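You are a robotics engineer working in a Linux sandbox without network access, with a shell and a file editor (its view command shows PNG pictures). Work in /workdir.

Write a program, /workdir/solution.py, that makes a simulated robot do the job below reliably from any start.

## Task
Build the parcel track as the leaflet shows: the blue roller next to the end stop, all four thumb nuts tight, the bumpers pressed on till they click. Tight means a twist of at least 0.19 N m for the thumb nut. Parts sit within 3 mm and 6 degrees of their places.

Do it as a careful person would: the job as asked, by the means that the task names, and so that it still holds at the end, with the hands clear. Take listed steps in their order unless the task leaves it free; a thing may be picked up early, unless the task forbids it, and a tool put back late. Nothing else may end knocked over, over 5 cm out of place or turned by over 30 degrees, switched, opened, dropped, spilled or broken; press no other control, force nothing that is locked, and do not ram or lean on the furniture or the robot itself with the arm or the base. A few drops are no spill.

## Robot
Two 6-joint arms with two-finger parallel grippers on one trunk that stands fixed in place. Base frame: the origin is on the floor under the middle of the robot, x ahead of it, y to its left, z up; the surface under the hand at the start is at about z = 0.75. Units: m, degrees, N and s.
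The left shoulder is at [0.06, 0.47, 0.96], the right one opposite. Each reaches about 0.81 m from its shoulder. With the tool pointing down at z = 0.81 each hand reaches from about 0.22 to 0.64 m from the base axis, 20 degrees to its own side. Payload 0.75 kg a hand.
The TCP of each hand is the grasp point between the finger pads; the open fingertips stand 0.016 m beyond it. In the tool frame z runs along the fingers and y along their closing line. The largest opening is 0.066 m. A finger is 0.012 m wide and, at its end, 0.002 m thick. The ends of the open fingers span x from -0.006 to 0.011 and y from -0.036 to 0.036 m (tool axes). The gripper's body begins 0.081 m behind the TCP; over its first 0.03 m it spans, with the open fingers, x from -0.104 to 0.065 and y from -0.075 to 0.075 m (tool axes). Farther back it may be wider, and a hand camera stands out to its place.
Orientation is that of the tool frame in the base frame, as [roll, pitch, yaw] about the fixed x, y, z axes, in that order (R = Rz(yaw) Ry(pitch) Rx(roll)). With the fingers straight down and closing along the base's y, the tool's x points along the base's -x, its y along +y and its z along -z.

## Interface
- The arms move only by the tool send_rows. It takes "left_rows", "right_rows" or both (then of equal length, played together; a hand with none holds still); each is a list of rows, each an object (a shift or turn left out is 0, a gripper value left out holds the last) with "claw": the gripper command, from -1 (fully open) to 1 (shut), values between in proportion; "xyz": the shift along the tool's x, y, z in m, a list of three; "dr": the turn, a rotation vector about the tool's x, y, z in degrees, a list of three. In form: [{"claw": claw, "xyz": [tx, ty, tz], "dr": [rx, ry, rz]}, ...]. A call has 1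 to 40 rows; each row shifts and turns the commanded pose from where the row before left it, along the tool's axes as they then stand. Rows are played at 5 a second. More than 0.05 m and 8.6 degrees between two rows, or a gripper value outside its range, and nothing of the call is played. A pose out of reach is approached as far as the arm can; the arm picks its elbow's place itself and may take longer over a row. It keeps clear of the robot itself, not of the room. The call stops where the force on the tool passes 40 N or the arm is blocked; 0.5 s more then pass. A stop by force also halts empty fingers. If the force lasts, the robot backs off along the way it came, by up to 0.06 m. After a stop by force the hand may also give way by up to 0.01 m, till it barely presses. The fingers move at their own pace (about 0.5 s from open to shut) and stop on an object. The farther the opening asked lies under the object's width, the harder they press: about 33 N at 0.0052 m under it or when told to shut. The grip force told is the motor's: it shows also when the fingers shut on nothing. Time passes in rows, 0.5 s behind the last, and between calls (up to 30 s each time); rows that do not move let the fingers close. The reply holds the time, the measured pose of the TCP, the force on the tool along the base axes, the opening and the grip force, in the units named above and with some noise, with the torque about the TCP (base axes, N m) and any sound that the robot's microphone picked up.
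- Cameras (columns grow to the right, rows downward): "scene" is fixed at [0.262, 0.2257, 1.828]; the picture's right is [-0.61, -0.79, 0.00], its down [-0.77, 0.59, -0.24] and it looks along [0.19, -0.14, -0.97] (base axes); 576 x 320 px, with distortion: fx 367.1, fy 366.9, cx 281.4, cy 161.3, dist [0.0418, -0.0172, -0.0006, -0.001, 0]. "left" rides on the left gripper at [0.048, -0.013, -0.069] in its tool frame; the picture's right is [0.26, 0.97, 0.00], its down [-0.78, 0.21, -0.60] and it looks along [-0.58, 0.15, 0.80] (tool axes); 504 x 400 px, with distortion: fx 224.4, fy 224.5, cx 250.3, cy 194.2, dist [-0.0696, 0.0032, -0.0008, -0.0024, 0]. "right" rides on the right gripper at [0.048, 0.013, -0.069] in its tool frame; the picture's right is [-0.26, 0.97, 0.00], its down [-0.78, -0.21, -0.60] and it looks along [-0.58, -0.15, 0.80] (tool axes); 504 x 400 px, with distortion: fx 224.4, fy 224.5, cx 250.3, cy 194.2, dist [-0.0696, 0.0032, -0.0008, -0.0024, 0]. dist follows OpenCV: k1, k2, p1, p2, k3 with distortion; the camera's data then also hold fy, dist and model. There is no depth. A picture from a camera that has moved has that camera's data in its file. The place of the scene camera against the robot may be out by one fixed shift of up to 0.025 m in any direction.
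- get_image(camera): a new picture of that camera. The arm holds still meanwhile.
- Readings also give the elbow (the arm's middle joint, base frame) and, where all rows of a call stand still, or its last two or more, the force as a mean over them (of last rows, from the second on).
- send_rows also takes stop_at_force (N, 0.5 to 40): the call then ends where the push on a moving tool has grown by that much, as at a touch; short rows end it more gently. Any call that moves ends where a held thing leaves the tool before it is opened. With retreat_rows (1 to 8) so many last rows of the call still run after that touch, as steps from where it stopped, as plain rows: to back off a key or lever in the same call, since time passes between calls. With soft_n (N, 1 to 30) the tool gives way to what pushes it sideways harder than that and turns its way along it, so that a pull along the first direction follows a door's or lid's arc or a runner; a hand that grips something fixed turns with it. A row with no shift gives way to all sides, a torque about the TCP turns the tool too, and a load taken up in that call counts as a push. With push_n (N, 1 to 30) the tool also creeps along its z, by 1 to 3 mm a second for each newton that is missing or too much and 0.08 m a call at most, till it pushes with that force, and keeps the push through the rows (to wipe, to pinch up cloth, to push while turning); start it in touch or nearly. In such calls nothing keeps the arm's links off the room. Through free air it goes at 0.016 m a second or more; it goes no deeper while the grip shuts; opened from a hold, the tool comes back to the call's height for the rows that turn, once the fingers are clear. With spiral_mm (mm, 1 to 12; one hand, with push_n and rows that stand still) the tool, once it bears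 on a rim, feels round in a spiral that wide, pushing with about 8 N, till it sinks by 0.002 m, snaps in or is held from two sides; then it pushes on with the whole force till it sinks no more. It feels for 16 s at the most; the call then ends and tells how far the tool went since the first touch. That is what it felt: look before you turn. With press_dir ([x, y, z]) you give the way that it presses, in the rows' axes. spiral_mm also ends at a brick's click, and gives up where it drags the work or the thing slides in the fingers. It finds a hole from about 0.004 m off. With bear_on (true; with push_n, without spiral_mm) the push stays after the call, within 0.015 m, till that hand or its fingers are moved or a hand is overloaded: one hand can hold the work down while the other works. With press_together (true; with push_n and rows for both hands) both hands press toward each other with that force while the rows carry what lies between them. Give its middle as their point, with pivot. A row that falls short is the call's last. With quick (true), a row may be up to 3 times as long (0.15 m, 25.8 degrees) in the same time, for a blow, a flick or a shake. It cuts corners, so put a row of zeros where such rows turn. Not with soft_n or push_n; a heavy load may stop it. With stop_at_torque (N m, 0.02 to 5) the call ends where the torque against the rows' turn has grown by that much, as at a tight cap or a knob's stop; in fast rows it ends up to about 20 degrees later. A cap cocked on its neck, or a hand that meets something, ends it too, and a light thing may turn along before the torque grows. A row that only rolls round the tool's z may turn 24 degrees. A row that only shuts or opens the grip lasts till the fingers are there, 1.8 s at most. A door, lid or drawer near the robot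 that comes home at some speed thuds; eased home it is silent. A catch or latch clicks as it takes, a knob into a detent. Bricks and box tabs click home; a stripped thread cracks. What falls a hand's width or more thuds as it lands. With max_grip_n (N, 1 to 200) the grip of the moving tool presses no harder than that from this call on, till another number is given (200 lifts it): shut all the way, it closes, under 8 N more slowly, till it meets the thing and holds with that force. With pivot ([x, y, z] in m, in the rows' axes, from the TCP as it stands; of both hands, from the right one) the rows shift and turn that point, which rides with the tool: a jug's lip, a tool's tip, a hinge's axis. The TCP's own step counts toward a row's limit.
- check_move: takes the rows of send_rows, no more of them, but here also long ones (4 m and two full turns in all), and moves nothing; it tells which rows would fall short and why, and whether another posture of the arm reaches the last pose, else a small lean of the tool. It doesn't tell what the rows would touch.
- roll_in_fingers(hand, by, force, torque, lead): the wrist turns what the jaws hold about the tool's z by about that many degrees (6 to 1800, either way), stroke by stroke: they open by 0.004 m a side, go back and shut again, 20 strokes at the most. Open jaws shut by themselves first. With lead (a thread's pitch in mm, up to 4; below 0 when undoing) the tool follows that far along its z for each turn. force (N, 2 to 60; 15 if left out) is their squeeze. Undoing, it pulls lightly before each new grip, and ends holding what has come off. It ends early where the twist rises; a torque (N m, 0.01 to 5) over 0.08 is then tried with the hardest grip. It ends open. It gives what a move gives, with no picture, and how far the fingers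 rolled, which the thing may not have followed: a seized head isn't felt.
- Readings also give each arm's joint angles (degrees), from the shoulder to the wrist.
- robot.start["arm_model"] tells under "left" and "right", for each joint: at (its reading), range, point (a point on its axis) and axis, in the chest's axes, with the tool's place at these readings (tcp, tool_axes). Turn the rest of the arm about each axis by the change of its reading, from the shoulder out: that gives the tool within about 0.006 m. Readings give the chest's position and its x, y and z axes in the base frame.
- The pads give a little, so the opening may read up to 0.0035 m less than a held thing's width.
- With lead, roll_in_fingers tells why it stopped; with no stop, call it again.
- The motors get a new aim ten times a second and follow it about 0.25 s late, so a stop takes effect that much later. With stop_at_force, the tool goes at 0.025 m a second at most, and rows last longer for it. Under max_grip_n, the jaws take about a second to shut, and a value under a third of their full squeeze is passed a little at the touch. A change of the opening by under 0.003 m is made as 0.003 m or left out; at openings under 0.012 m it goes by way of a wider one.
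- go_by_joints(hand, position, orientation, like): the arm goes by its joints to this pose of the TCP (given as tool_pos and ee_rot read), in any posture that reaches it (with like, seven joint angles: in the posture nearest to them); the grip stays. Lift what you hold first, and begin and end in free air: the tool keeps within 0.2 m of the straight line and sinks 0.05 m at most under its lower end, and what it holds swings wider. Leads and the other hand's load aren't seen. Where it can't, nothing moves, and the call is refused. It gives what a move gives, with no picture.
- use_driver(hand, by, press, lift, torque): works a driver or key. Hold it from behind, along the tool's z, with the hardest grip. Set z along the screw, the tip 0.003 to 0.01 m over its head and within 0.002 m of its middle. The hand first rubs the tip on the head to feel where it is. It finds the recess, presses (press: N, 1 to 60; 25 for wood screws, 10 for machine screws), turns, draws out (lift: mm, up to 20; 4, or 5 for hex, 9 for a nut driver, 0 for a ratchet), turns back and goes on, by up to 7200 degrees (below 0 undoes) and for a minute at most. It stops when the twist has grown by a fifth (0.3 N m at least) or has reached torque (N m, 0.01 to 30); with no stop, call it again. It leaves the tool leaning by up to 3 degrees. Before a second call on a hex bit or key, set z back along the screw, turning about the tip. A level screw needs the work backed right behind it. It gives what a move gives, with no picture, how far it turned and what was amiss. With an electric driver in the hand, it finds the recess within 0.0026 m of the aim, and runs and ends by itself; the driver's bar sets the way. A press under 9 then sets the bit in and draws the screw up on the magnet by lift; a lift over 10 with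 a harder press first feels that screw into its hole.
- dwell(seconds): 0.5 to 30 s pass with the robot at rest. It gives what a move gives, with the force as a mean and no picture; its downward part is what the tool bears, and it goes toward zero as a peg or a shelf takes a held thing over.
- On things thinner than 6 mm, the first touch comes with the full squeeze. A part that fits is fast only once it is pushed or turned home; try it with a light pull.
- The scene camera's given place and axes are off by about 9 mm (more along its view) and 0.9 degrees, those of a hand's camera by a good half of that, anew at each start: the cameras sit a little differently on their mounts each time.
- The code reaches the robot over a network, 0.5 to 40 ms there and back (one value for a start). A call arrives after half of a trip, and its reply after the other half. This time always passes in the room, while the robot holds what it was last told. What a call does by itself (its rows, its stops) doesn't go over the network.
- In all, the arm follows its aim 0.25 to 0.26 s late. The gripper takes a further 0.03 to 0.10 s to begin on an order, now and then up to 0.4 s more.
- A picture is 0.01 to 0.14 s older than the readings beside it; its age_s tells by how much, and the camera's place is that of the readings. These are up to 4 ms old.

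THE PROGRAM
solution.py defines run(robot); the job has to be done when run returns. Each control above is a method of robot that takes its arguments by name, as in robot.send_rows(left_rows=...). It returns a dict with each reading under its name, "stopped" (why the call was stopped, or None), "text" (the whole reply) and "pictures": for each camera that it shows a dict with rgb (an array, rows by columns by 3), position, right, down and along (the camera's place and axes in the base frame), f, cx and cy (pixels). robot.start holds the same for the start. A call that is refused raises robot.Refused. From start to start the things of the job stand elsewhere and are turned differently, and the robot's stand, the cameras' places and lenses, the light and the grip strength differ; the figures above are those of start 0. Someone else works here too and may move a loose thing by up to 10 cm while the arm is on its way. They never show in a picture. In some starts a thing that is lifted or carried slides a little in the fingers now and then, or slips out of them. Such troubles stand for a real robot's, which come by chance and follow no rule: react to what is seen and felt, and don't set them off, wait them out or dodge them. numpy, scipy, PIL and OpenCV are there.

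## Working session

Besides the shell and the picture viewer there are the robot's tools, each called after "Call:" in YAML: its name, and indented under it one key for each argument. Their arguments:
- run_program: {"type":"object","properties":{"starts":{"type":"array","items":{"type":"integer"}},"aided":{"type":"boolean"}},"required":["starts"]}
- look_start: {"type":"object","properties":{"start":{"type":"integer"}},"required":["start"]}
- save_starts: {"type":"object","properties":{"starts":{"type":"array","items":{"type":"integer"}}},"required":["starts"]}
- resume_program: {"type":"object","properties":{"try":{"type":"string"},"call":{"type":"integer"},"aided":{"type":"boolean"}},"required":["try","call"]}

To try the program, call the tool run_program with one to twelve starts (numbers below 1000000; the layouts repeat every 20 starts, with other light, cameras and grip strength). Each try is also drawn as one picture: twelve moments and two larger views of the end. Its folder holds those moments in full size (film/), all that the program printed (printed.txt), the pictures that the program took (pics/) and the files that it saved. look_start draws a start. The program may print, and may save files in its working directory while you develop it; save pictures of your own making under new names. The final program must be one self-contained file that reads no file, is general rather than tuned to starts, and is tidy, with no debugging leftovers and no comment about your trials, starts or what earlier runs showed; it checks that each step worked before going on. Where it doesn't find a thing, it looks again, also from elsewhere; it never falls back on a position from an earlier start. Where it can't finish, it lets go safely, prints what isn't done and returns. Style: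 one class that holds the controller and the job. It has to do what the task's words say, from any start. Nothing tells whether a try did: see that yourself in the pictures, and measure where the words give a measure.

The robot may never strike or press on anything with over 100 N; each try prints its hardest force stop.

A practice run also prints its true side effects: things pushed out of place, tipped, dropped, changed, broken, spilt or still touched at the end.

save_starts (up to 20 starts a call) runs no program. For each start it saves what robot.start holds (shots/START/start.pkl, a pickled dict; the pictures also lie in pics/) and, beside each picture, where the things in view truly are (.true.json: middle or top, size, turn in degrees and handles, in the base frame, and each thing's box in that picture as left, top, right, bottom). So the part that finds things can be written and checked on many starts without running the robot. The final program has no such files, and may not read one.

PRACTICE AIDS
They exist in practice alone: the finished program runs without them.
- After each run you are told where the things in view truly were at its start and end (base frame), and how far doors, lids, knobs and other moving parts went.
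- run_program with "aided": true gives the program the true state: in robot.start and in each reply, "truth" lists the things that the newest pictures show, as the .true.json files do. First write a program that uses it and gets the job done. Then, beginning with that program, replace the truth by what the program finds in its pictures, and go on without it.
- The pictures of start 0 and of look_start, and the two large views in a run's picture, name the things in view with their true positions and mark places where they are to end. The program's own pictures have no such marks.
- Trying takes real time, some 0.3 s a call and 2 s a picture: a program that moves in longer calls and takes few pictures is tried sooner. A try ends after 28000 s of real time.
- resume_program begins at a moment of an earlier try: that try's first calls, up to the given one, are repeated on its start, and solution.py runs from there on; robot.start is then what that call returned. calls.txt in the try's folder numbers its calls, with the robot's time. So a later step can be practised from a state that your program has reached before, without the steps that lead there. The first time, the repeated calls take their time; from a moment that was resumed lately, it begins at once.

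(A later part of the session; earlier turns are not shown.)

```bash
cd /workdir; cat src/e_core.py
```

```text
# ---------------------------------------------------------------- controller and job

# How far the joints' readings may be off for good, and how far besides from one posture to the next.
JOINT_DOUBT, SLACK = np.radians([(1.5, 1.5, 1.5, 3, 2, 3.5), (0.1, 0.15, 0.2, 0.35, 0.3, 0.35)])

# How long and round parts may move in the fingers, how a part may be off on the mat and in its seat,
# and by what share its size may differ from its model's.
SLIP, SLIDE = spread((5, 0.5, 4), (1, 8, 1)), spread((4, 0.5, 4), (0.5, 2, 0.5))
SHOVE, ASKEW, SIZE_DOUBT = spread((6, 6, 0.2), (0.2, 0.2, 5)), spread((3, 3, 7), 3), 0.02

# How well, in mm and degrees, the pose of a part that has just been found on the mat is known.
ON_MAT = (4.5, 4.5, 0.3), (0.3, 0.3, 4)

# The direction, in the tool's frame, in which a hand camera looks past the fingertips.
LINE_OF_SIGHT = unit((-0.3, 0, 1))

# The height map for keeping clear: its cell, the margins that are kept, and its extent.
CELL, MARGINS = 0.0015, (0.0015, 0.003, 0.006, 0.012)
MAP_CORNER, MAP_SHAPE = np.array([0.0, -0.75]), (680, 1000)


class ParcelTrack:
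    """Builds the parcel track.

    One Kalman filter holds the errors of both arms and of all cameras together with the poses of the frame and
    the parts; every picture is matched against the parts' edges and refines it. The arms are driven joint by
    joint with their friction allowed for. A step that fails raises RuntimeError."""

    def __init__(self, robot):
        self.robot, self.troubles = robot, (RuntimeError, ValueError, robot.Refused)
        self.bodies, self.cov = {}, np.zeros((0, 0))
        self.q, self.aim, self.command, self.opening, self.claw, self.mount = {}, {}, {}, {}, {}, {}
        self.bias = {hand: np.zeros((2, 6)) for hand in HANDS}
        self.held, self.adrift = dict.fromkeys(HANDS), dict.fromkeys(HANDS, False)
        self.heard, self.mirages, self.frame_seen = "", [], False
        self.read(robot.start)
        for hand in HANDS:
            given = make_view(robot.start["pictures"][hand])["given"]
            self.mount[hand] = inverse(self.reading(robot.start, hand)) @ given
            self.add(hand + " base", None, shoulder(hand), spread(2, 0.3))
            self.add(hand, hand + " base", None, np.diag(np.r_[JOINT_DOUBT, SLACK] ** 2), offset=np.zeros(12))
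            self.add(hand + " camera", hand, self.mount[hand], spread(4.5, 0.4))
            self.claw[hand] = -1.0
        self.add("scene camera", None, make_view(robot.start["pictures"]["scene"])["given"], spread(12, 0.8))
        self.add("frame", None, pose((0.55, 0, RAIL_TOP)), np.zeros((6, 6)), solids=frame_solids())
        self.add("bench", None, self.where("frame"), np.zeros((6, 6)), solids=bench_solids())

    # ------------------------------------------------------------ where things are

    def add(self, name, parent, T, cov, **more):
        span = slice(len(self.cov), len(self.cov) + len(cov))
        self.cov = block_diag(self.cov, cov)
        self.bodies[name] = dict(parent=parent, pose=T, span=span, **more)

    def put(self, name, parent, T, mm, degrees, axes=np.eye(3)):
        """Forget what was known of a part; it is now at T on parent, give or take so much along the axes."""
        body, P = self.bodies[name], self.where(parent)
        cov = spread(mm, degrees, P[:3, :3].T @ axes)
        spins = KINDS[body["kind"]]["spins"] if "kind" in body else None
        if spins is not None:
            axis = P[:3, :3].T @ T[:3, :3] @ spins
            keep = block_diag(np.eye(3), np.eye(3) - np.outer(axis, axis))
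            cov = keep @ cov @ keep
        self.cov[body["span"]] = self.cov[:, body["span"]] = 0
        self.cov[body["span"], body["span"]] = cov
        body.update(parent=parent, pose=inverse(P) @ T)

    def locate(self, name):
        """A body's pose in the room, and how the filter's errors move it."""
        if name is None:
            return np.eye(4), np.zeros((6, len(self.cov)))
        body = self.bodies[name]
        P, G = self.locate(body["parent"])
        local, own = body["pose"], np.eye(6)
        if name in HANDS:
            local, J = chain(self.q[name] + self.offset(name))
            own = np.hstack([J, J])
        T = P @ local
        G = lever(T[:3, 3] - P[:3, 3]) @ G
        G[:, body["span"]] += block_diag(P[:3, :3], P[:3, :3]) @ own
        return T, G

    def where(self, name):
        return self.locate(name)[0]

    def offset(self, hand):
        return self.bodies[hand]["offset"].reshape(2, 6).sum(0)

    def tool_at(self, hand, q):
        return self.bodies[hand + " base"]["pose"] @ chain(q + self.offset(hand))[0]

    def solve(self, hand, T):
        """The joint readings at which the tool truly is at T, or None."""
        q = joints_for(inverse(self.bodies[hand + " base"]["pose"]) @ T)
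        if q is not None:
            q = q - self.offset(hand)
            if (q > JOINT_RANGE[0]).all() and (q < JOINT_RANGE[1]).all():
                return q

    def reach(self, hand, T, slack=0.004):
        """The joint readings for T or, where that is just out of reach, for a pose a little nearer."""
        inward = unit((shoulder(hand)[:3, 3] - T[:3, 3] + WRIST * T[:3, 2]) * (1, 1, 0))
        for shift in np.linspace(0, slack, 26):
            q = self.solve(hand, pose(shift * inward) @ T)
            if q is not None:
                return q
        raise RuntimeError(f"the {hand} arm cannot reach there")

    def parts(self, *kinds):
        return [name for name, body in self.bodies.items()
                if body.get("kind") in (kinds or KINDS) and not body.get("lost")]

    def round(self, name):
        return KINDS[self.bodies[name]["kind"]]["spins"] is EZ

    def ends(self, name):
        """The two points of a part, in its own axes, at which it meets the frame."""
        return np.outer((-1, 1), EX) * min(STUD_Y, KINDS[self.bodies[name]["kind"]]["size"][0] / 2)

    def things(self, without=()):
        names = [name for name in ["frame"] + self.parts() if name not in without]
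        return [(self.bodies[name]["solids"], self.where(name)) for name in names]

    def gripper(self, hand):
        return finger(1, self.opening[hand]) + finger(-1, self.opening[hand]) + palm(hand)

    def jostle(self):
        """The frame stands loose, so that work on it may have moved it a little."""
        span = self.bodies["frame"]["span"]
        self.cov[span, span] += spread((0.4, 0.4, 0), (0, 0, 0.12))

    # ------------------------------------------------------------ seeing

    def picture(self, eye):
        """A new picture, with a mask over what the grippers hide."""
        view = make_view(self.robot.get_image(camera=eye)["pictures"][eye])
        if eye in HANDS:
            self.follow(eye, self.q[eye], view["given"] @ inverse(self.mount[eye]))
        view.update(name=eye + " camera", grippers=[(self.gripper(hand), self.where(hand)) for hand in HANDS])
        view["blind"] = view["robot"] = silhouette(view, self.where(view["name"]), view["grippers"], 4)
        return view

    def setting(self, view, name):
        """All else that may show around a body in a picture."""
        view["blind"] = view["robot"] * (self.bodies[name]["parent"] not in HANDS)
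        return self.things([name]) + [(self.bodies["bench"]["solids"], self.where("bench"))] + view["grippers"]

    def measure(self, view, name, least=0.4, doubt=None, solids=None, others=None):
        """Match a body's edges in a picture and let the filter learn from it; tells the share that matched.

        doubt is the covariance of a slip or shove, which is believed only where it explains more edges."""
        (camera, Gc), (T, Gt), body = self.locate(view["name"]), self.locate(name), self.bodies[name]
        H, span = Gt - lever(T[:3, 3] - camera[:3, 3]) @ Gc, body["span"]
        prior = H @ self.cov @ H.T + spread(0.15, 0.05)
        targets, others, shifted = [(solids or body["solids"], T)], others or self.setting(view, name), False
        fit = align(view, camera, targets, others, T[:3, 3], prior)
        if doubt is not None:
            wide = prior + H[:, span] @ doubt @ H[:, span].T
            rival = align(view, camera, targets, others, T[:3, 3], wide)
            shifted = rival["share"] > fit["share"] + 0.12 and rival["count"] > fit["count"] + 6
            fit, prior = (rival, wide) if shifted else (fit, prior)
        view["fit"] = fit
        view["shifted"] = shifted  # DEV
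        if fit["share"] < least or fit["count"] < 14:
            return 0.0
        if shifted:
            self.cov[span, span] += doubt
        ray = fit["middle"] - camera[:3, 3]
        self.learn(H, prior, fit, np.r_[ray, 0, 0, 0] * SIZE_DOUBT * ("kind" in body))
        return fit["share"]

    def learn(self, H, prior, fit, unsure):
        """Update the filter from a fit that may be off by some multiple of the twist unsure."""
        information, sureness = fit["information"], np.linalg.inv(prior)
        evidence = (sureness + information) @ fit["twist"]
        discount = np.eye(6) - np.outer(information @ unsure, unsure) / (1 + unsure @ information @ unsure)
        after = np.linalg.inv(sureness + discount @ information)
        gain = self.cov @ H.T @ sureness
        self.cov -= gain @ (prior - after) @ gain.T
        self.cov = (self.cov + self.cov.T) / 2
        change = gain @ after @ discount @ evidence
        for body in self.bodies.values():
            if "offset" in body:
                body["offset"] += change[body["span"]]
            else:
                body["pose"] = motion(change[body["span"]], body["pose"][:3, 3]) @ body["pose"]

    def trace(self, view, name):
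        """Look for a long part's ends all along its line, and take it to be there if they show clearly better."""
        body, camera, others = self.bodies[name], self.where(view["name"]), self.setting(view, name)
        best, first = (0.0, 0.0), view["fit"]
        for shift in np.arange(-9, 10) * 0.012:
            T = self.where(name) @ pose(shift * EX)
            fit = align(view, camera, [(body["solids"], T)], others, T[:3, 3], spread((5, 1, 1), 0.4, T[:3, :3]), 200)
            if (fit["share"] > max(0.45, first["share"] + 0.1) and fit["ends"] > max(0.35, first["ends"] + 0.2)
                    and fit["count"] > 1.1 * first["count"] + 4):
                best = max(best, (fit["share"] + fit["ends"], shift + fit["twist"][:3] @ T[:3, 0]))
        if abs(best[1]) > 0.004:
            body["pose"] = body["pose"] @ pose(best[1] * EX)
            self.cov[body["span"], body["span"]] += spread((5, 0, 0), 0, body["pose"][:3, :3])
            return self.measure(view, name)

    def look(self, eye, name, wary=True):
        """Take a picture and measure the frame and a part in it; tells how well the part matched."""
        view = self.picture(eye)
        self.measure(view, "frame")
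        self.frame_seen |= view["fit"]["share"] > 0.33
        doubt = SHOVE if name not in self.held.values() else SLIDE if self.round(name) else SLIP
        share = self.measure(view, name, doubt=doubt if wary else None)
        if wary and self.held[eye] != name and not self.round(name) and view["fit"]["ends"] < 0.4:
            share = self.trace(view, name) or share
            share = share if view["fit"]["ends"] > 0.2 else min(share, 0.45)
        return share

    # ------------------------------------------------------------ moving

    @staticmethod
    def reading(reply, hand):
        return pose(reply[hand + "_tool_pos"],
                    Rotation.from_euler("xyz", reply[hand + "_ee_rot"], degrees=True).as_matrix())

    def follow(self, hand, q, T):
        """Take over joint readings, sharpened by the finer reading T of the tool's pose."""
        tool, J = chain(q)
        weight = np.array([1 / 0.00012] * 3 + [1 / 0.0007] * 3)
        miss = difference(inverse(shoulder(hand)) @ T, tool)
        q = q + np.linalg.lstsq(np.vstack([J * weight[:, None], np.eye(6) / 0.0007]),
                                np.r_[miss * weight, np.zeros(6)], rcond=None)[0]
        if hand in self.bodies:
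            body = self.bodies[hand]
            slack = slice(body["span"].start + 6, body["span"].stop)
            fade = np.exp(-np.linalg.norm(q - self.q[hand]) / np.radians(40))
            body["offset"][6:] *= fade
            self.cov[slack] *= fade
            self.cov[:, slack] *= fade
            self.cov[slack, slack] += (1 - fade ** 2) * np.diag(SLACK ** 2)
        self.q[hand] = q

    def read(self, reply):
        for hand in HANDS:
            q = np.radians(np.delete(reply[hand + "_joint angles"], 2)) * SENSE[hand]
            self.follow(hand, q, self.reading(reply, hand))
            self.opening[hand] = reply[hand + "_opening"]
        self.last = reply
        self.heard += "".join(line for line in reply["text"].lower().splitlines() if "heard" in line)

    def band(self, hand, q):
        return friction_band(q) + self.bias[hand]

    def jump(self, hand, q):
        """Go by joints, which also tells anew what the arm is commanded to."""
        aim = q - self.band(hand, q).mean(0)
        T = shoulder(hand) @ chain(aim)[0]
        self.read(self.robot.go_by_joints(
            hand=hand, position=T[:3, 3].tolist(), like=np.insert(np.degrees(aim) * SENSE[hand], 2, 0).tolist(),
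            orientation=Rotation.from_matrix(T[:3, :3]).as_euler("xyz", degrees=True).tolist()))
        self.believe(hand, aim)
        self.adrift[hand] = False

    def believe(self, hand, aim):
        self.aim[hand], self.command[hand] = aim, chain(aim)[0]

    def send(self, hand, aims, claws=None, free=True):
        """Play joint commands as rows, one or more for each, rounded as the robot rounds them.

        Being stopped is a failure only where the way should have been free."""
        rows, aim, T = [], self.aim[hand], self.command[hand]
        for goal, claw in zip(aims, claws or [None] * len(aims)):
            goal = np.r_[goal[:2], max(goal[2], STRAIGHTEST), goal[3:]]
            whole = difference(chain(goal)[0], chain(aim)[0])
            n = int(max(np.linalg.norm(whole[:3]) / 0.044, np.linalg.norm(whole[3:]) / 0.14)) + 1
            self.claw[hand] = float(self.claw[hand] if claw is None else claw)
            for aim in np.linspace(aim, goal, n + 1)[1:]:
                step = inverse(T) @ chain(aim)[0] if np.abs(whole).max() > 1e-9 else np.eye(4)
                xyz, dr = np.round(step[:3, 3], 4), np.round(np.degrees(rotvec(step[:3, :3])), 2)
                T = T @ motion(np.r_[xyz, np.radians(dr)])
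                rows.append(dict(xyz=xyz.tolist(), dr=dr.tolist(), claw=self.claw[hand]))
        for first in range(0, len(rows), 40):
            self.read(self.robot.send_rows(**{hand + "_rows": rows[first:first + 40]}))
            self.adrift[hand] |= bool(self.last["stopped"]) or "out of reach" in self.last["text"]
            if self.last["stopped"]:
                self.believe(hand, self.q[hand])
                if free:
                    raise RuntimeError(f"the {hand} arm was stopped: {self.last['stopped']}")
                return
        self.aim[hand], self.command[hand] = aim, T

    def lead(self, hand, path, start=None, aim=None):
        """Commands that drag the joints along a path against their friction, and the way each moved last."""
        at = self.q[hand] if start is None else start
        aim, way, aims = self.aim[hand] if aim is None else aim, np.zeros(6), []
        for q in path:
            moves = np.abs(q - at) > DEAD_ZONE
            turned = np.where(moves, np.sign(q - at), way)
            low, high = self.band(hand, q)
            lag = np.where(turned > 0, low, high)
            ready = np.where(turned != way, at - lag, aim)
            if len(path) > 1 and not aims and np.abs(ready - aim).max() > 0.004:
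                aims.append(ready)
            at, way = np.where(moves, q, at), turned
            aim = np.where(way != 0, at - lag, aim)
            aims.append(aim)
        return aims, way

    def drive(self, hand, path, free=True, claw=None, pause=0):
        """Follow a path of joint readings, after so many rows' pause for the fingers. In free air, the miss tells
        the joints' friction or, once the robot has cut a command short, what the arm is commanded to."""
        aims, way = self.lead(hand, path)
        aims = [self.aim[hand]] * pause + aims + aims[-1:]
        self.send(hand, aims, [claw] * len(aims), free)
        miss = (self.q[hand] - path[-1]) * (way != 0)
        if free and self.adrift[hand]:
            self.believe(hand, self.aim[hand] + 0.8 * miss)
        elif free and np.degrees(path[-1][2]) > STRAIGHT + 22:
            self.bias[hand] += np.clip(miss, -0.009, 0.009) * np.where(way > 0, [[0.3], [0.12]], [[0.12], [0.3]])
            self.bias[hand] = np.clip(self.bias[hand], -0.015, 0.015)

    def line(self, hand, A, B, step):
        """Joint readings along the straight way from pose A to pose B."""
        twist = difference(B, A)
        n = int(max(np.linalg.norm(twist[:3]), 0.2 * np.linalg.norm(twist[3:])) / step) + 1
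        path = [self.solve(hand, motion(twist * s, A[:3, 3]) @ A) for s in np.arange(1, n) / n]
        return [q for q in path if q is not None] + [self.reach(hand, B)]

    def glide(self, hand, T, step=0.008, free=True, claw=None):
        self.drive(hand, self.line(hand, self.where(hand), T, step), free, claw)

    def miss(self, hand, T):
        """How far the fingers, or the ends of what they hold, are from where they would be with the tool at T."""
        points, name = 0.03 * np.array([EX, -EX, EY, -EY]), self.held[hand]
        if name:
            points = carry(self.bodies[name]["pose"], self.ends(name))
        return np.linalg.norm((carry(T, points) - carry(self.where(hand), points)) * (1, 1, 0.3), axis=1).max()

    def settle(self, hand, T, tolerance=0.0012, tries=5):
        """Correct the tool's pose till it is at T."""
        for _ in range(tries):
            if self.miss(hand, T) > tolerance:
                self.glide(hand, T, 0.005)

    def press(self, hand, newtons):
        """Bear down on what the hand is blocked by, and ease what it feels of a sideways push."""
        felt = np.r_[self.last[hand + "_contact_force"], self.last[hand + "_torque"]]
        excess = (felt - np.r_[newtons * EZ, 0, 0, 0]) * (0.6, 0.6, 1, 0.3, 0.3, 0.3)
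        aims = list(self.aim[hand] + np.outer((0.35, 0.7, 1, 1), chain(self.q[hand])[1].T @ excess / STIFFNESS))
        self.send(hand, aims, free=False)

    def relax(self, hand):
        """Stop bearing on anything, without moving."""
        self.send(hand, [self.q[hand] - self.band(hand, self.q[hand]).mean(0)] * 2, free=False)

    def comes_up(self, hand):
        """Whether the hand, with what it holds, follows a pull upward, or springs up as the pull is eased."""
        low = self.where(hand)
        for height in (0.005, 0.008, 0.011):
            self.glide(hand, raised(low, height), 0.003, free=False)
            if self.where(hand)[2, 3] > low[2, 3] + 0.0025:
                break
            if self.last[hand + "_contact_force"][2] < -9:
                self.relax(hand)
                return self.where(hand)[2, 3] > low[2, 3] + 0.003
        return True

    def jaws(self, hand, opening):
        self.send(hand, [self.aim[hand]] * 3, [claw_for(opening)] * 3)

    # ------------------------------------------------------------ keeping clear

    def relief(self, without=()):
        """Height maps of all that stands on the bench, grown by each of the margins."""
        without = [*without, *self.held.values()]
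        behind = MAP_CORNER[0] + CELL * np.arange(MAP_SHAPE[0]) - self.where("bench")[0, 3]
        profile = np.interp(behind, [0.121, 0.122, 0.151, 0.153, 0.175, 0.28], [0, 0.027, 0.027, 0.105, 0.105, 0.4])
        heights = np.repeat(MAT_TOP + profile[:, None], MAP_SHAPE[1], 1).astype(np.float32)
        for solids, T in self.things(without):
            for solid in solids:
                cells = (carry(T, solid["hull"])[:, :2] - MAP_CORNER) / CELL
                (i, j), (k, m) = np.clip([cells.min(0), cells.max(0) + 2], 0, MAP_SHAPE).astype(int)
                spots = np.moveaxis(np.mgrid[i:k, j:m], 0, -1).reshape(-1, 2) * CELL + MAP_CORNER
                eye = np.r_[T[:2, 3], 100.0]
                rays = np.c_[spots - eye[:2], np.full(len(spots), RAIL_TOP - 100)] / (100 - RAIL_TOP)
                tops = 100 - cast([([solid], T)], eye, rays)[0].reshape(k - i, m - j)
                heights[i:k, j:m] = np.maximum(heights[i:k, j:m], tops)
        return np.stack([cv2.dilate(heights, disc(round(margin / CELL))) + margin for margin in MARGINS], -1)

    @staticmethod
    def intrusion(relief, points):
        """How deep the points reach into each margin."""
        i, j = np.clip(np.round((points[:, :2] - MAP_CORNER) / CELL).astype(int), 0, np.subtract(MAP_SHAPE, 1)).T
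        return np.maximum(relief[i, j] - points[:, 2:], 0).max(0)

    @staticmethod
    def fingers_skin(opening):
        one = FINGER_SKIN + (0, opening / 2, 0)
        return np.vstack([one, one * (1, -1, 1)])

    def effort(self, hand, T, relief=None, opening=0.066):
        """How awkward a tool pose is: stretched arm, strained wrist, tight space. Infinite where it won't do."""
        q = self.solve(hand, T)
        if q is None:
            return np.inf
        bend, roll, pitch, twist = np.degrees(q[2:]) - (STRAIGHT, 0, 0, 0)
        if bend < 19.5 or pitch < 12 or abs(twist) > 160 or abs(roll) > 135:
            return np.inf
        cost = (max(0, 45 - bend) / 18) ** 2 + (max(0, 28 - bend) / 2.5) ** 2
        cost += (max(0, 40 - pitch) / 15) ** 2 + (twist / 140) ** 6 + (roll / 110) ** 4
        if T[0, 3] < TRUNK_FRONT + 0.16:
            points = carry(shoulder(hand) @ chain(q)[0], np.vstack([PALM_SKIN[hand], self.fingers_skin(opening)[::9]]))
            clearance = np.maximum(points[:, 0] - TRUNK_FRONT, points[:, 2] - TRUNK_TOP).min()
            cost += (max(0, 0.02 - clearance) / 0.008) ** 2 if clearance > -0.005 else np.inf
        if relief is not None:
            tips = self.intrusion(relief, carry(T, self.fingers_skin(opening)))
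            body = self.intrusion(relief, carry(T, PALM_SKIN[hand]))
            if tips[0] > 0.0005 or body[1] > 0:
                return np.inf
            cost += np.minimum(tips / 0.003, 1) @ (0, 2, 0.4, 0) + np.minimum(body / 0.005, 1) @ (0, 0, 3, 1)
        return cost

    def travel(self, hand, T, claw=None):
        """Take the tool to T over everything in between, with room for what it holds to slide a little."""
        goal, start, relief, name = self.reach(hand, T, 0.01), self.where(hand), self.relief(), self.held[hand]
        cloud = [self.fingers_skin(self.opening[hand])[::2], PALM_SKIN[hand]]
        if name:
            load = carry(self.bodies[name]["pose"], skin(self.bodies[name]["solids"], 0.005))
            cloud += [load, load + 0.008 * EZ]
        elif claw is not None:
            cloud.append(self.fingers_skin(0.033 * (1 - claw))[::2])
        cloud = np.vstack(cloud)

        def sweep(a, b):
            poses = [self.tool_at(hand, q) for q in np.linspace(a, b, 7)]
            size = sum(max(np.linalg.norm(d[:3]) / 0.03, np.linalg.norm(d[3:]) / 0.1)
                       for d in map(difference, poses[1:], poses))
            n = int(1.15 * size) + 2
            return [a + (b - a) * (s - np.sin(2 * np.pi * s) / 12) for s in np.arange(1, n + 1) / n]

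        for height in min(start[2, 3], T[2, 3]) + np.arange(0, 0.3, 0.012):
            first, second = (self.reach(hand, raised(A, max(0, height - A[2, 3])), 0.1) for A in (start, T))
            depth = np.array([self.intrusion(relief, carry(self.tool_at(hand, q), cloud))
                              for q in np.linspace(first, second, 2 * len(sweep(first, second)) + 1)])
            short = np.abs(second - first).max() < 0.12
            if not depth[:, 2 if short else 3].any():
                corners = [self.q[hand], first, second, goal]
                legs = [sweep(a, b) for a, b in zip(corners, corners[1:]) if np.abs(b - a).max() > 0.002]
                path = [q for leg in legs for q in leg + leg[-1:]] + [goal]
                return self.drive(hand, path, claw=claw)
        raise RuntimeError(f"the {hand} arm finds no free way")

    def home(self, hand):
        return pose((0.3, 0.56 * SIDE[hand], 0.95), turn(EZ, 15 * SIDE[hand]) @ DOWN)

    def at_home(self, hand):
        return np.linalg.norm(self.where(hand)[:3, 3] - self.home(hand)[:3, 3]) < 0.05

    def park(self, hand):
        if not self.at_home(hand):
            self.travel(hand, self.home(hand))
        if self.adrift[hand]:
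            self.jump(hand, self.solve(hand, self.home(hand)))
```

```bash
cd /workdir; sed -n 1,290p src/f_job.py
```

```text
    # ------------------------------------------------------------ finding things

    def find_fingers(self, hand):
        """Find out how the hand camera sits against the fingers."""
        for attempt, opening in enumerate((0.066, 0.04, 0.066, 0.05, 0.066, 0.04)):
            if attempt in (2, 4):
                self.jump(hand, self.solve(hand, self.home(hand) @ pose(rotation=turn(EY, -12 * attempt))))
            self.jaws(hand, opening)
            view = self.picture(hand)
            view["blind"] = 0 * view["robot"]
            backdrop = [([box((-9, 9), (-9, 9), (0.3, 0.4), "table", edges=False)], self.where(hand))]
            tips = [finger(side, self.opening[hand])[0] for side in (1, -1)]
            share = self.measure(view, hand, 0.75, solids=tips, others=backdrop)
            if share and attempt % 2:
                return self.jaws(hand, 0.066)
        raise RuntimeError(f"the {hand} camera does not show its fingers")

    def gaze(self, hand, target, distance, heading, pitch):
        """The tool pose from which the hand camera looks at a point past the fingertips."""
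        R = turn(EZ, heading) @ turn(EY, -pitch) @ DOWN
        return pose(target - R @ (self.mount[hand][:3, 3] + distance * LINE_OF_SIGHT), R)

    def find_frame(self):
        """Find the frame from above or, failing that, with a hand camera."""
        frame = self.bodies["frame"]
        for eye in ("scene", "scene", "left", "right"):
            if eye in HANDS:
                self.jump(eye, self.solve(eye, pose((0.36, 0.1 * SIDE[eye], 1.05), DOWN)))
            view = self.picture(eye)
            camera, region, found = self.where(view["name"]), ((0.35, 0.75), (-0.25, 0.25)), False
            turns = [turn(EZ, yaw) for yaw in range(-15, 16, 3)]
            for _, T in search(view, camera, frame["solids"], RAIL_TOP, region, turns, 0.004)[:3]:
                if not found:
                    self.put("frame", None, T, (15, 15, 0.2), (0.05, 0.05, 1.5))
                    if not self.parts():
                        self.bodies["bench"]["pose"] = T
                    found = self.measure(view, "frame", 0.4)
            if eye in HANDS:
                self.jump(eye, self.solve(eye, self.home(eye)))
            if found:
                return
        raise RuntimeError("the frame is nowhere to be seen")

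    def face(self, hand, target, distance, axis=EZ, without=(), dip=0.65):
        """Point the hand camera at something, across a level axis if one is given, from where the arm is at ease
        and clear of the other hand. Tells the pose taken, which differs from those without, or None."""
        relief, tool, gripper = self.relief(), self.where(other(hand)), self.gripper(other(hand))
        cloud, options = np.vstack([self.fingers_skin(0.066)[::6], PALM_SKIN[hand][::2]]), []
        for more, heading, pitch in itertools.product(np.arange(5) * 0.03, range(-120, 121, 12), range(0, 61, 10)):
            T = self.gaze(hand, target, distance + more, heading, pitch)
            ray = T[:3, :3] @ LINE_OF_SIGHT
            if SIDE[hand] * ray[1] < 0.2 and all(ray @ U[:3, :3] @ LINE_OF_SIGHT < 0.9 for U in without):
                cost = 30 * more + 9 * (ray[:2] @ axis[:2]) ** 2 + 25 * (ray[2] + dip) ** 2
                options.append((cost + self.effort(hand, T), T))
        for cost, T in sorted(options, key=rating):
            if np.isfinite(cost) and self.effort(hand, T, relief) < self.effort(hand, T) + 0.5:
                way = [self.tool_at(hand, q) for q in np.linspace(self.solve(hand, T), self.q[hand], 8)[:5]]
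                if all(gap(gripper, carry(inverse(raised(tool, height)) @ U, cloud)) > 0.03
                       for U in way for height in (0, -0.04, 0.02)):
                    self.travel(hand, T, claw=-1)
                    return T

    def missing(self, *kinds):
        """Those of the kinds of which some parts are unaccounted for."""
        return [kind for kind in kinds or KINDS if len(self.parts(kind)) < KINDS[kind]["count"]]

    def spot(self, view, region=MAT):
        """Enter the missing parts that show in a picture, within a region of the bench."""
        from_above, bench = view["name"] == "scene camera", self.where("bench")
        xs, ys = bench[:2, 3:] + np.clip(region, *np.add(MAT, (0.005, -0.005)).T[..., None])
        cuts = np.linspace(*ys, 5 if from_above else 3)
        strips = list(zip(cuts - 0.004, cuts[1:] + 0.004))
        for kind in self.missing():
            shape, camera, tries = KINDS[kind], self.where(view["name"]), 0
            view["blind"] = view["robot"] | silhouette(view, camera, self.things(), 1)
            hits = [hit for strip in strips for height, turns in postures(kind, not from_above)
                    for hit in search(view, camera, shape["solids"], MAT_TOP + height, (xs, strip), turns,
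                                      0.0025, bench, (0.08, 0.25, 1) if kind == "steel" else (1, 1, 1))]
            for score, T in sorted(hits, key=rating, reverse=True):
                if score < shape["score"] - 0.03 * (not from_above) or tries > 10 or not self.missing(kind):
                    break
                if (from_above and self.refuted(kind, T)) or self.taken(kind, T):
                    continue
                name, tries = self.enter(kind, T), tries + 1
                if kind != "steel" or not from_above:
                    least = 0.45 if from_above or kind == "steel" else 0.55
                    sure = self.measure(view, name, least)
                    self.bodies[name]["lost"] = not sure or self.taken(kind, self.where(name), name)

    def seek(self, *kinds, dip=0.92):
        """Look for missing parts all over the mat with the hand cameras."""
        for y, x in itertools.product((0.33, 0.11, -0.33, -0.11), (-0.17, 0.02)):
            if self.missing(*kinds):
                hand, target = HANDS[y < 0], carry(self.where("bench"), (x, y, MAT_TOP - RAIL_TOP))
                self.park(other(hand))
                if self.face(hand, target, 0.26, dip=dip) is not None:
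                    view = self.picture(hand)
                    self.measure(view, "frame")
                    self.spot(view, np.add.outer((x, y), (-0.14, 0.14)))

    def survey(self):
        """Find the frame and the parts on the mat anew, from above; what doesn't show stays where it was last seen."""
        for hand in HANDS:
            self.park(hand)
        known = []
        for name in self.loose():
            if self.bodies[name]["parent"] is None:
                known.append((self.bodies[name]["kind"], self.where(name)))
                self.bodies[name]["lost"] = True
        view = self.picture("scene")
        if not self.measure(view, "frame", 0.3, SHOVE):
            self.find_frame()
        self.spot(view)
        for kind, T in known:
            if self.missing(kind) and not self.taken(kind, T):
                self.enter(kind, T)

    def taken(self, kind, T, itself=None):
        """Whether a part at T would lie where something else is known to be."""
        spine = carry(T, np.outer(np.linspace(-0.4, 0.4, 9), EX) * KINDS[kind]["size"][0])
        for name in ["frame"] + [name for name in self.parts() if name != itself]:
            size = (0.168, 0.4) if name == "frame" else KINDS[self.bodies[name]["kind"]]["size"][:2]
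            offsets = carry(inverse(level(self.where(name), "frame")), spine)[:, :2]
            if (np.abs(offsets) < np.array(size) / 2 + 0.006).all(1).any():
                return True
        return False

    def enter(self, kind, T):
        name = next((name for name, body in self.bodies.items() if body.get("kind") == kind and body["lost"]),
                    f"{kind} {len(self.parts(kind)) + 1}")
        if name not in self.bodies:
            self.add(name, None, T, np.zeros((6, 6)), kind=kind, solids=KINDS[kind]["solids"], turned=0, running=None)
        self.bodies[name].update(lost=False, fitted=False)
        self.put(name, None, T, *ON_MAT)
        return name

    def learn_arm(self, hand):
        """Look at the frame from several sides, which tells the arm's errors."""
        F, side, seen = self.where("frame"), SIDE[hand], 0
        for x, y, distance, heading, pitch in ((-0.03, 0.03, 0.3, -15, 10), (-0.04, 0.08, 0.2, -55, 5),
                                               (-0.02, 0.1, 0.18, 10, 35), (-0.04, 0.02, 0.17, -45, 40),
                                               (-0.06, 0.13, 0.16, -95, 25)):
            T = self.gaze(hand, carry(F, (x, side * y, 0)), distance, side * heading, pitch)
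            while self.effort(hand, T) > 3 and T[0, 3] > 0.2:
                T = pose((-0.015, 0.008 * side, 0)) @ T
            if self.solve(hand, T) is not None:
                self.travel(hand, T)
                view = self.picture(hand)
                seen += bool(self.measure(view, "frame", 0.45))
        if seen < 2:
            raise RuntimeError(f"the {hand} camera cannot make out the frame")

    def prepare(self):
        for hand in HANDS:
            self.jump(hand, self.solve(hand, self.home(hand)))
        for hand in HANDS:
            self.find_fingers(hand)
        self.find_frame()
        for hand in HANDS[::-1]:
            self.learn_arm(hand)
            self.park(hand)
        self.bodies["bench"]["pose"] = self.where("frame")
        self.spot(self.picture("scene"))
        self.seek()

    # ------------------------------------------------------------ picking and placing

    def grasps(self, kind, passing=False, roll=0):
        """Grasps to choose from, the easiest first; for passing a part on, only such as leave room on it."""
        offsets = dict(stop=(0, 0.025, 0.05), guide=(0, 0.025, 0.045, 0.065), nut=(0,), bumper=(0,)).get(
            kind, (0, 0.012, 0.024, 0.036))
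        rises = dict(steel=(0, 0.003), blue=(0, 0.003), nut=(0, 0.003, 0.006)).get(kind, (0,))
        leans = [*range(0, 45, 5), *np.arange(45, 59, 2.5)] if KINDS[kind]["spins"] is EZ else range(0, 51, 10)
        leans = leans[:-1] if kind == "stop" else leans
        options = [((lean / 35) ** 2 + (offset / 0.03) ** 2 + rise / 0.003,
                    raised(grasp(kind, lean, -offset - (kind == "nut") * rise / 3, r), rise))
                   for lean in leans for offset in offsets for rise in rises for r in {roll, -roll}
                   if not passing or (lean >= 20 and offset >= offsets[2])]
        return sorted(options, key=rating)

    def room(self, kind, G=np.eye(4)):
        """The opening with which the fingers come to a part and leave it."""
        return self.width(kind, G) + (0.008 if KINDS[kind]["spins"] is EX else 0.011)

    @staticmethod
    def width(kind, G):
        """How wide a part is between the fingers of a grasp."""
        size = KINDS[kind]["size"]
        return size[1] * abs(G[1, 1]) + size[2] * abs(G[2, 1]) if kind == "guide" else size[1]

    def stance(self, hand, kind, T, G, relief):
        """The least awkward way for a hand with grasp G to have a part at T: its effort, and the part's pose."""
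        options, opening = [], self.room(kind, G)
        for S in variants(kind):
            cost = self.effort(hand, T @ S @ G, None, opening) + (np.arccos(np.clip(S[2, 2], -1, 1)) / 0.4) ** 2
            if np.isfinite(cost) and self.solve(hand, T @ S @ raised(G, 0.035)) is not None:
                options.append((cost, T @ S))
        best = (np.inf, None)
        for cost, U in sorted(options, key=rating):
            if cost < best[0]:
                cost += self.effort(hand, U @ G, relief, opening) - self.effort(hand, U @ G, None, opening)
                best = min(best, (cost, U), key=rating)
        return best

    def plan(self, hand, name, places, **which):
        """The best grasp for having a part at all of these places: its effort, itself, and the part's first pose."""
        kind, relief, best = self.bodies[name]["kind"], self.relief([name]), (np.inf, None, None)
        for cost, G in self.grasps(kind, **which):
            for T in places[::-1]:
                if cost < best[0]:
                    more, U = self.stance(hand, kind, T, G, relief)
                    cost += more
            if cost < best[0]:
                best = (cost, G, U)
        return best

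    def lying(self, name):
        """The pose from which a loose part is picked up; only a guide is ever taken to lie aslant or on its side."""
        kind = self.bodies[name]["kind"]
        return self.where(name) if kind == "guide" else level(self.where(name), kind)

    def axis(self, name):
        """The direction of a long part's length, or of a round part's bore."""
        return self.where(name)[:3, 2 if KINDS[self.bodies[name]["kind"]]["spins"] is EZ else 0]

    def holds(self, hand, name):
        width = self.width(self.bodies[name]["kind"], inverse(self.where(name)) @ self.where(hand))
        return width - 0.0045 < self.opening[hand] < width + 0.003

    def grip(self, hand, name, G, back):
        """From a look at a part, close in on it along back and, unless a finger lands on something, take it."""
        opening = self.room(self.bodies[name]["kind"], G)
        self.glide(hand, self.where(name) @ pose(0.022 * back) @ G, claw=claw_for(opening))
        self.settle(hand, self.where(name) @ pose(0.022 * back) @ G, 0.0015)
        self.glide(hand, self.where(name) @ G, 0.005)
        short = difference(inverse(self.where(name)) @ self.where(hand), G)[:3] @ back
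        if short < 0.005 or np.abs(self.last[hand + "_contact_force"][2]) < 9:
            self.settle(hand, self.where(name) @ G, 0.0012, 3)
            self.jaws(hand, 0)
            if self.holds(hand, name):
                return
            if self.opening[hand] < 0.002 and self.bodies[name]["parent"] is None:
                self.mirages.append((self.bodies[name]["kind"], self.where(name)[:3, 3]))
            self.jaws(hand, opening)
        self.glide(hand, self.where(name) @ pose(0.035 * back) @ G)
        raise RuntimeError(f"the grip on {name} failed")

    def seize(self, hand, name, G, U):
        """Go to a part that is at U, look at it and shut the fingers on it. A poor match is not believed: the
        part is then looked at from the side."""
        body, poses, up = self.bodies[name], [], U[2, :3] if self.round(name) else unit(-G[:3, 2] * (0, 1, 1))
        body["pose"], hover = inverse(self.where(body["parent"])) @ U, pose(0.035 * up) @ G
        self.travel(hand, U @ hover, claw=-1)
        seen = self.look(hand, name)
        while seen < 0.5 and len(poses) < 2:
            T = self.face(hand, self.where(name)[:3, 3], 0.16, self.axis(name), poses)
            if T is None:
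                break
            if not poses and body["parent"] is None:
                self.put(name, None, self.where(name), *ON_MAT)
            poses.append(T)
            seen = max(seen, self.look(hand, name))
        if not seen:
            self.refute(name)
        if self.miss(hand, self.where(name) @ hover) > 0.012:
            self.travel(hand, self.where(name) @ hover)
            self.look(hand, name, wary=not poses)
        self.grip(hand, name, G, up)

    def pick(self, hand, name, G, U):
        if self.bodies[name]["parent"] is None:
            self.bodies[name]["rest"] = U
        self.seize(hand, name, G, U)
        self.attach(hand, name)
        self.glide(hand, raised(self.where(hand), 0.03))

    def meeting(self, giver, name, grip, G):
        """Where a long part can pass from grasp grip to the other hand's grasp G: the effort, the part's pose,
        and the turn between the two hands' ideas of its axes."""
        kind, relief, best = self.bodies[name]["kind"], self.relief([name]), (np.inf, None, None)
        facing = turn(EZ, 180 * (G[0, 3] * grip[0, 3] > 0))
        cloud = np.vstack([self.fingers_skin(0.066), self.fingers_skin(self.room(kind, G)), PALM_SKIN[other(giver)]])
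        gripper = finger(1, self.width(kind, grip)) + finger(-1, self.width(kind, grip)) + palm(giver)
        spins = []
        for spin in range(-80, 81, 10) if KINDS[kind]["spins"] is EX else [0]:
            S = pose(rotation=facing @ turn(EX, spin))
            clearance = min(gap(gripper, carry(inverse(grip) @ S @ G @ pose((0, 0, -back)), cloud))
                            for back in (0, 0.02, 0.04))
            spins += [(max(0, 0.025 - clearance) / 0.005, S)] * int(clearance > 0.008)
        surface = skin(KINDS[kind]["solids"], 0.008)
```

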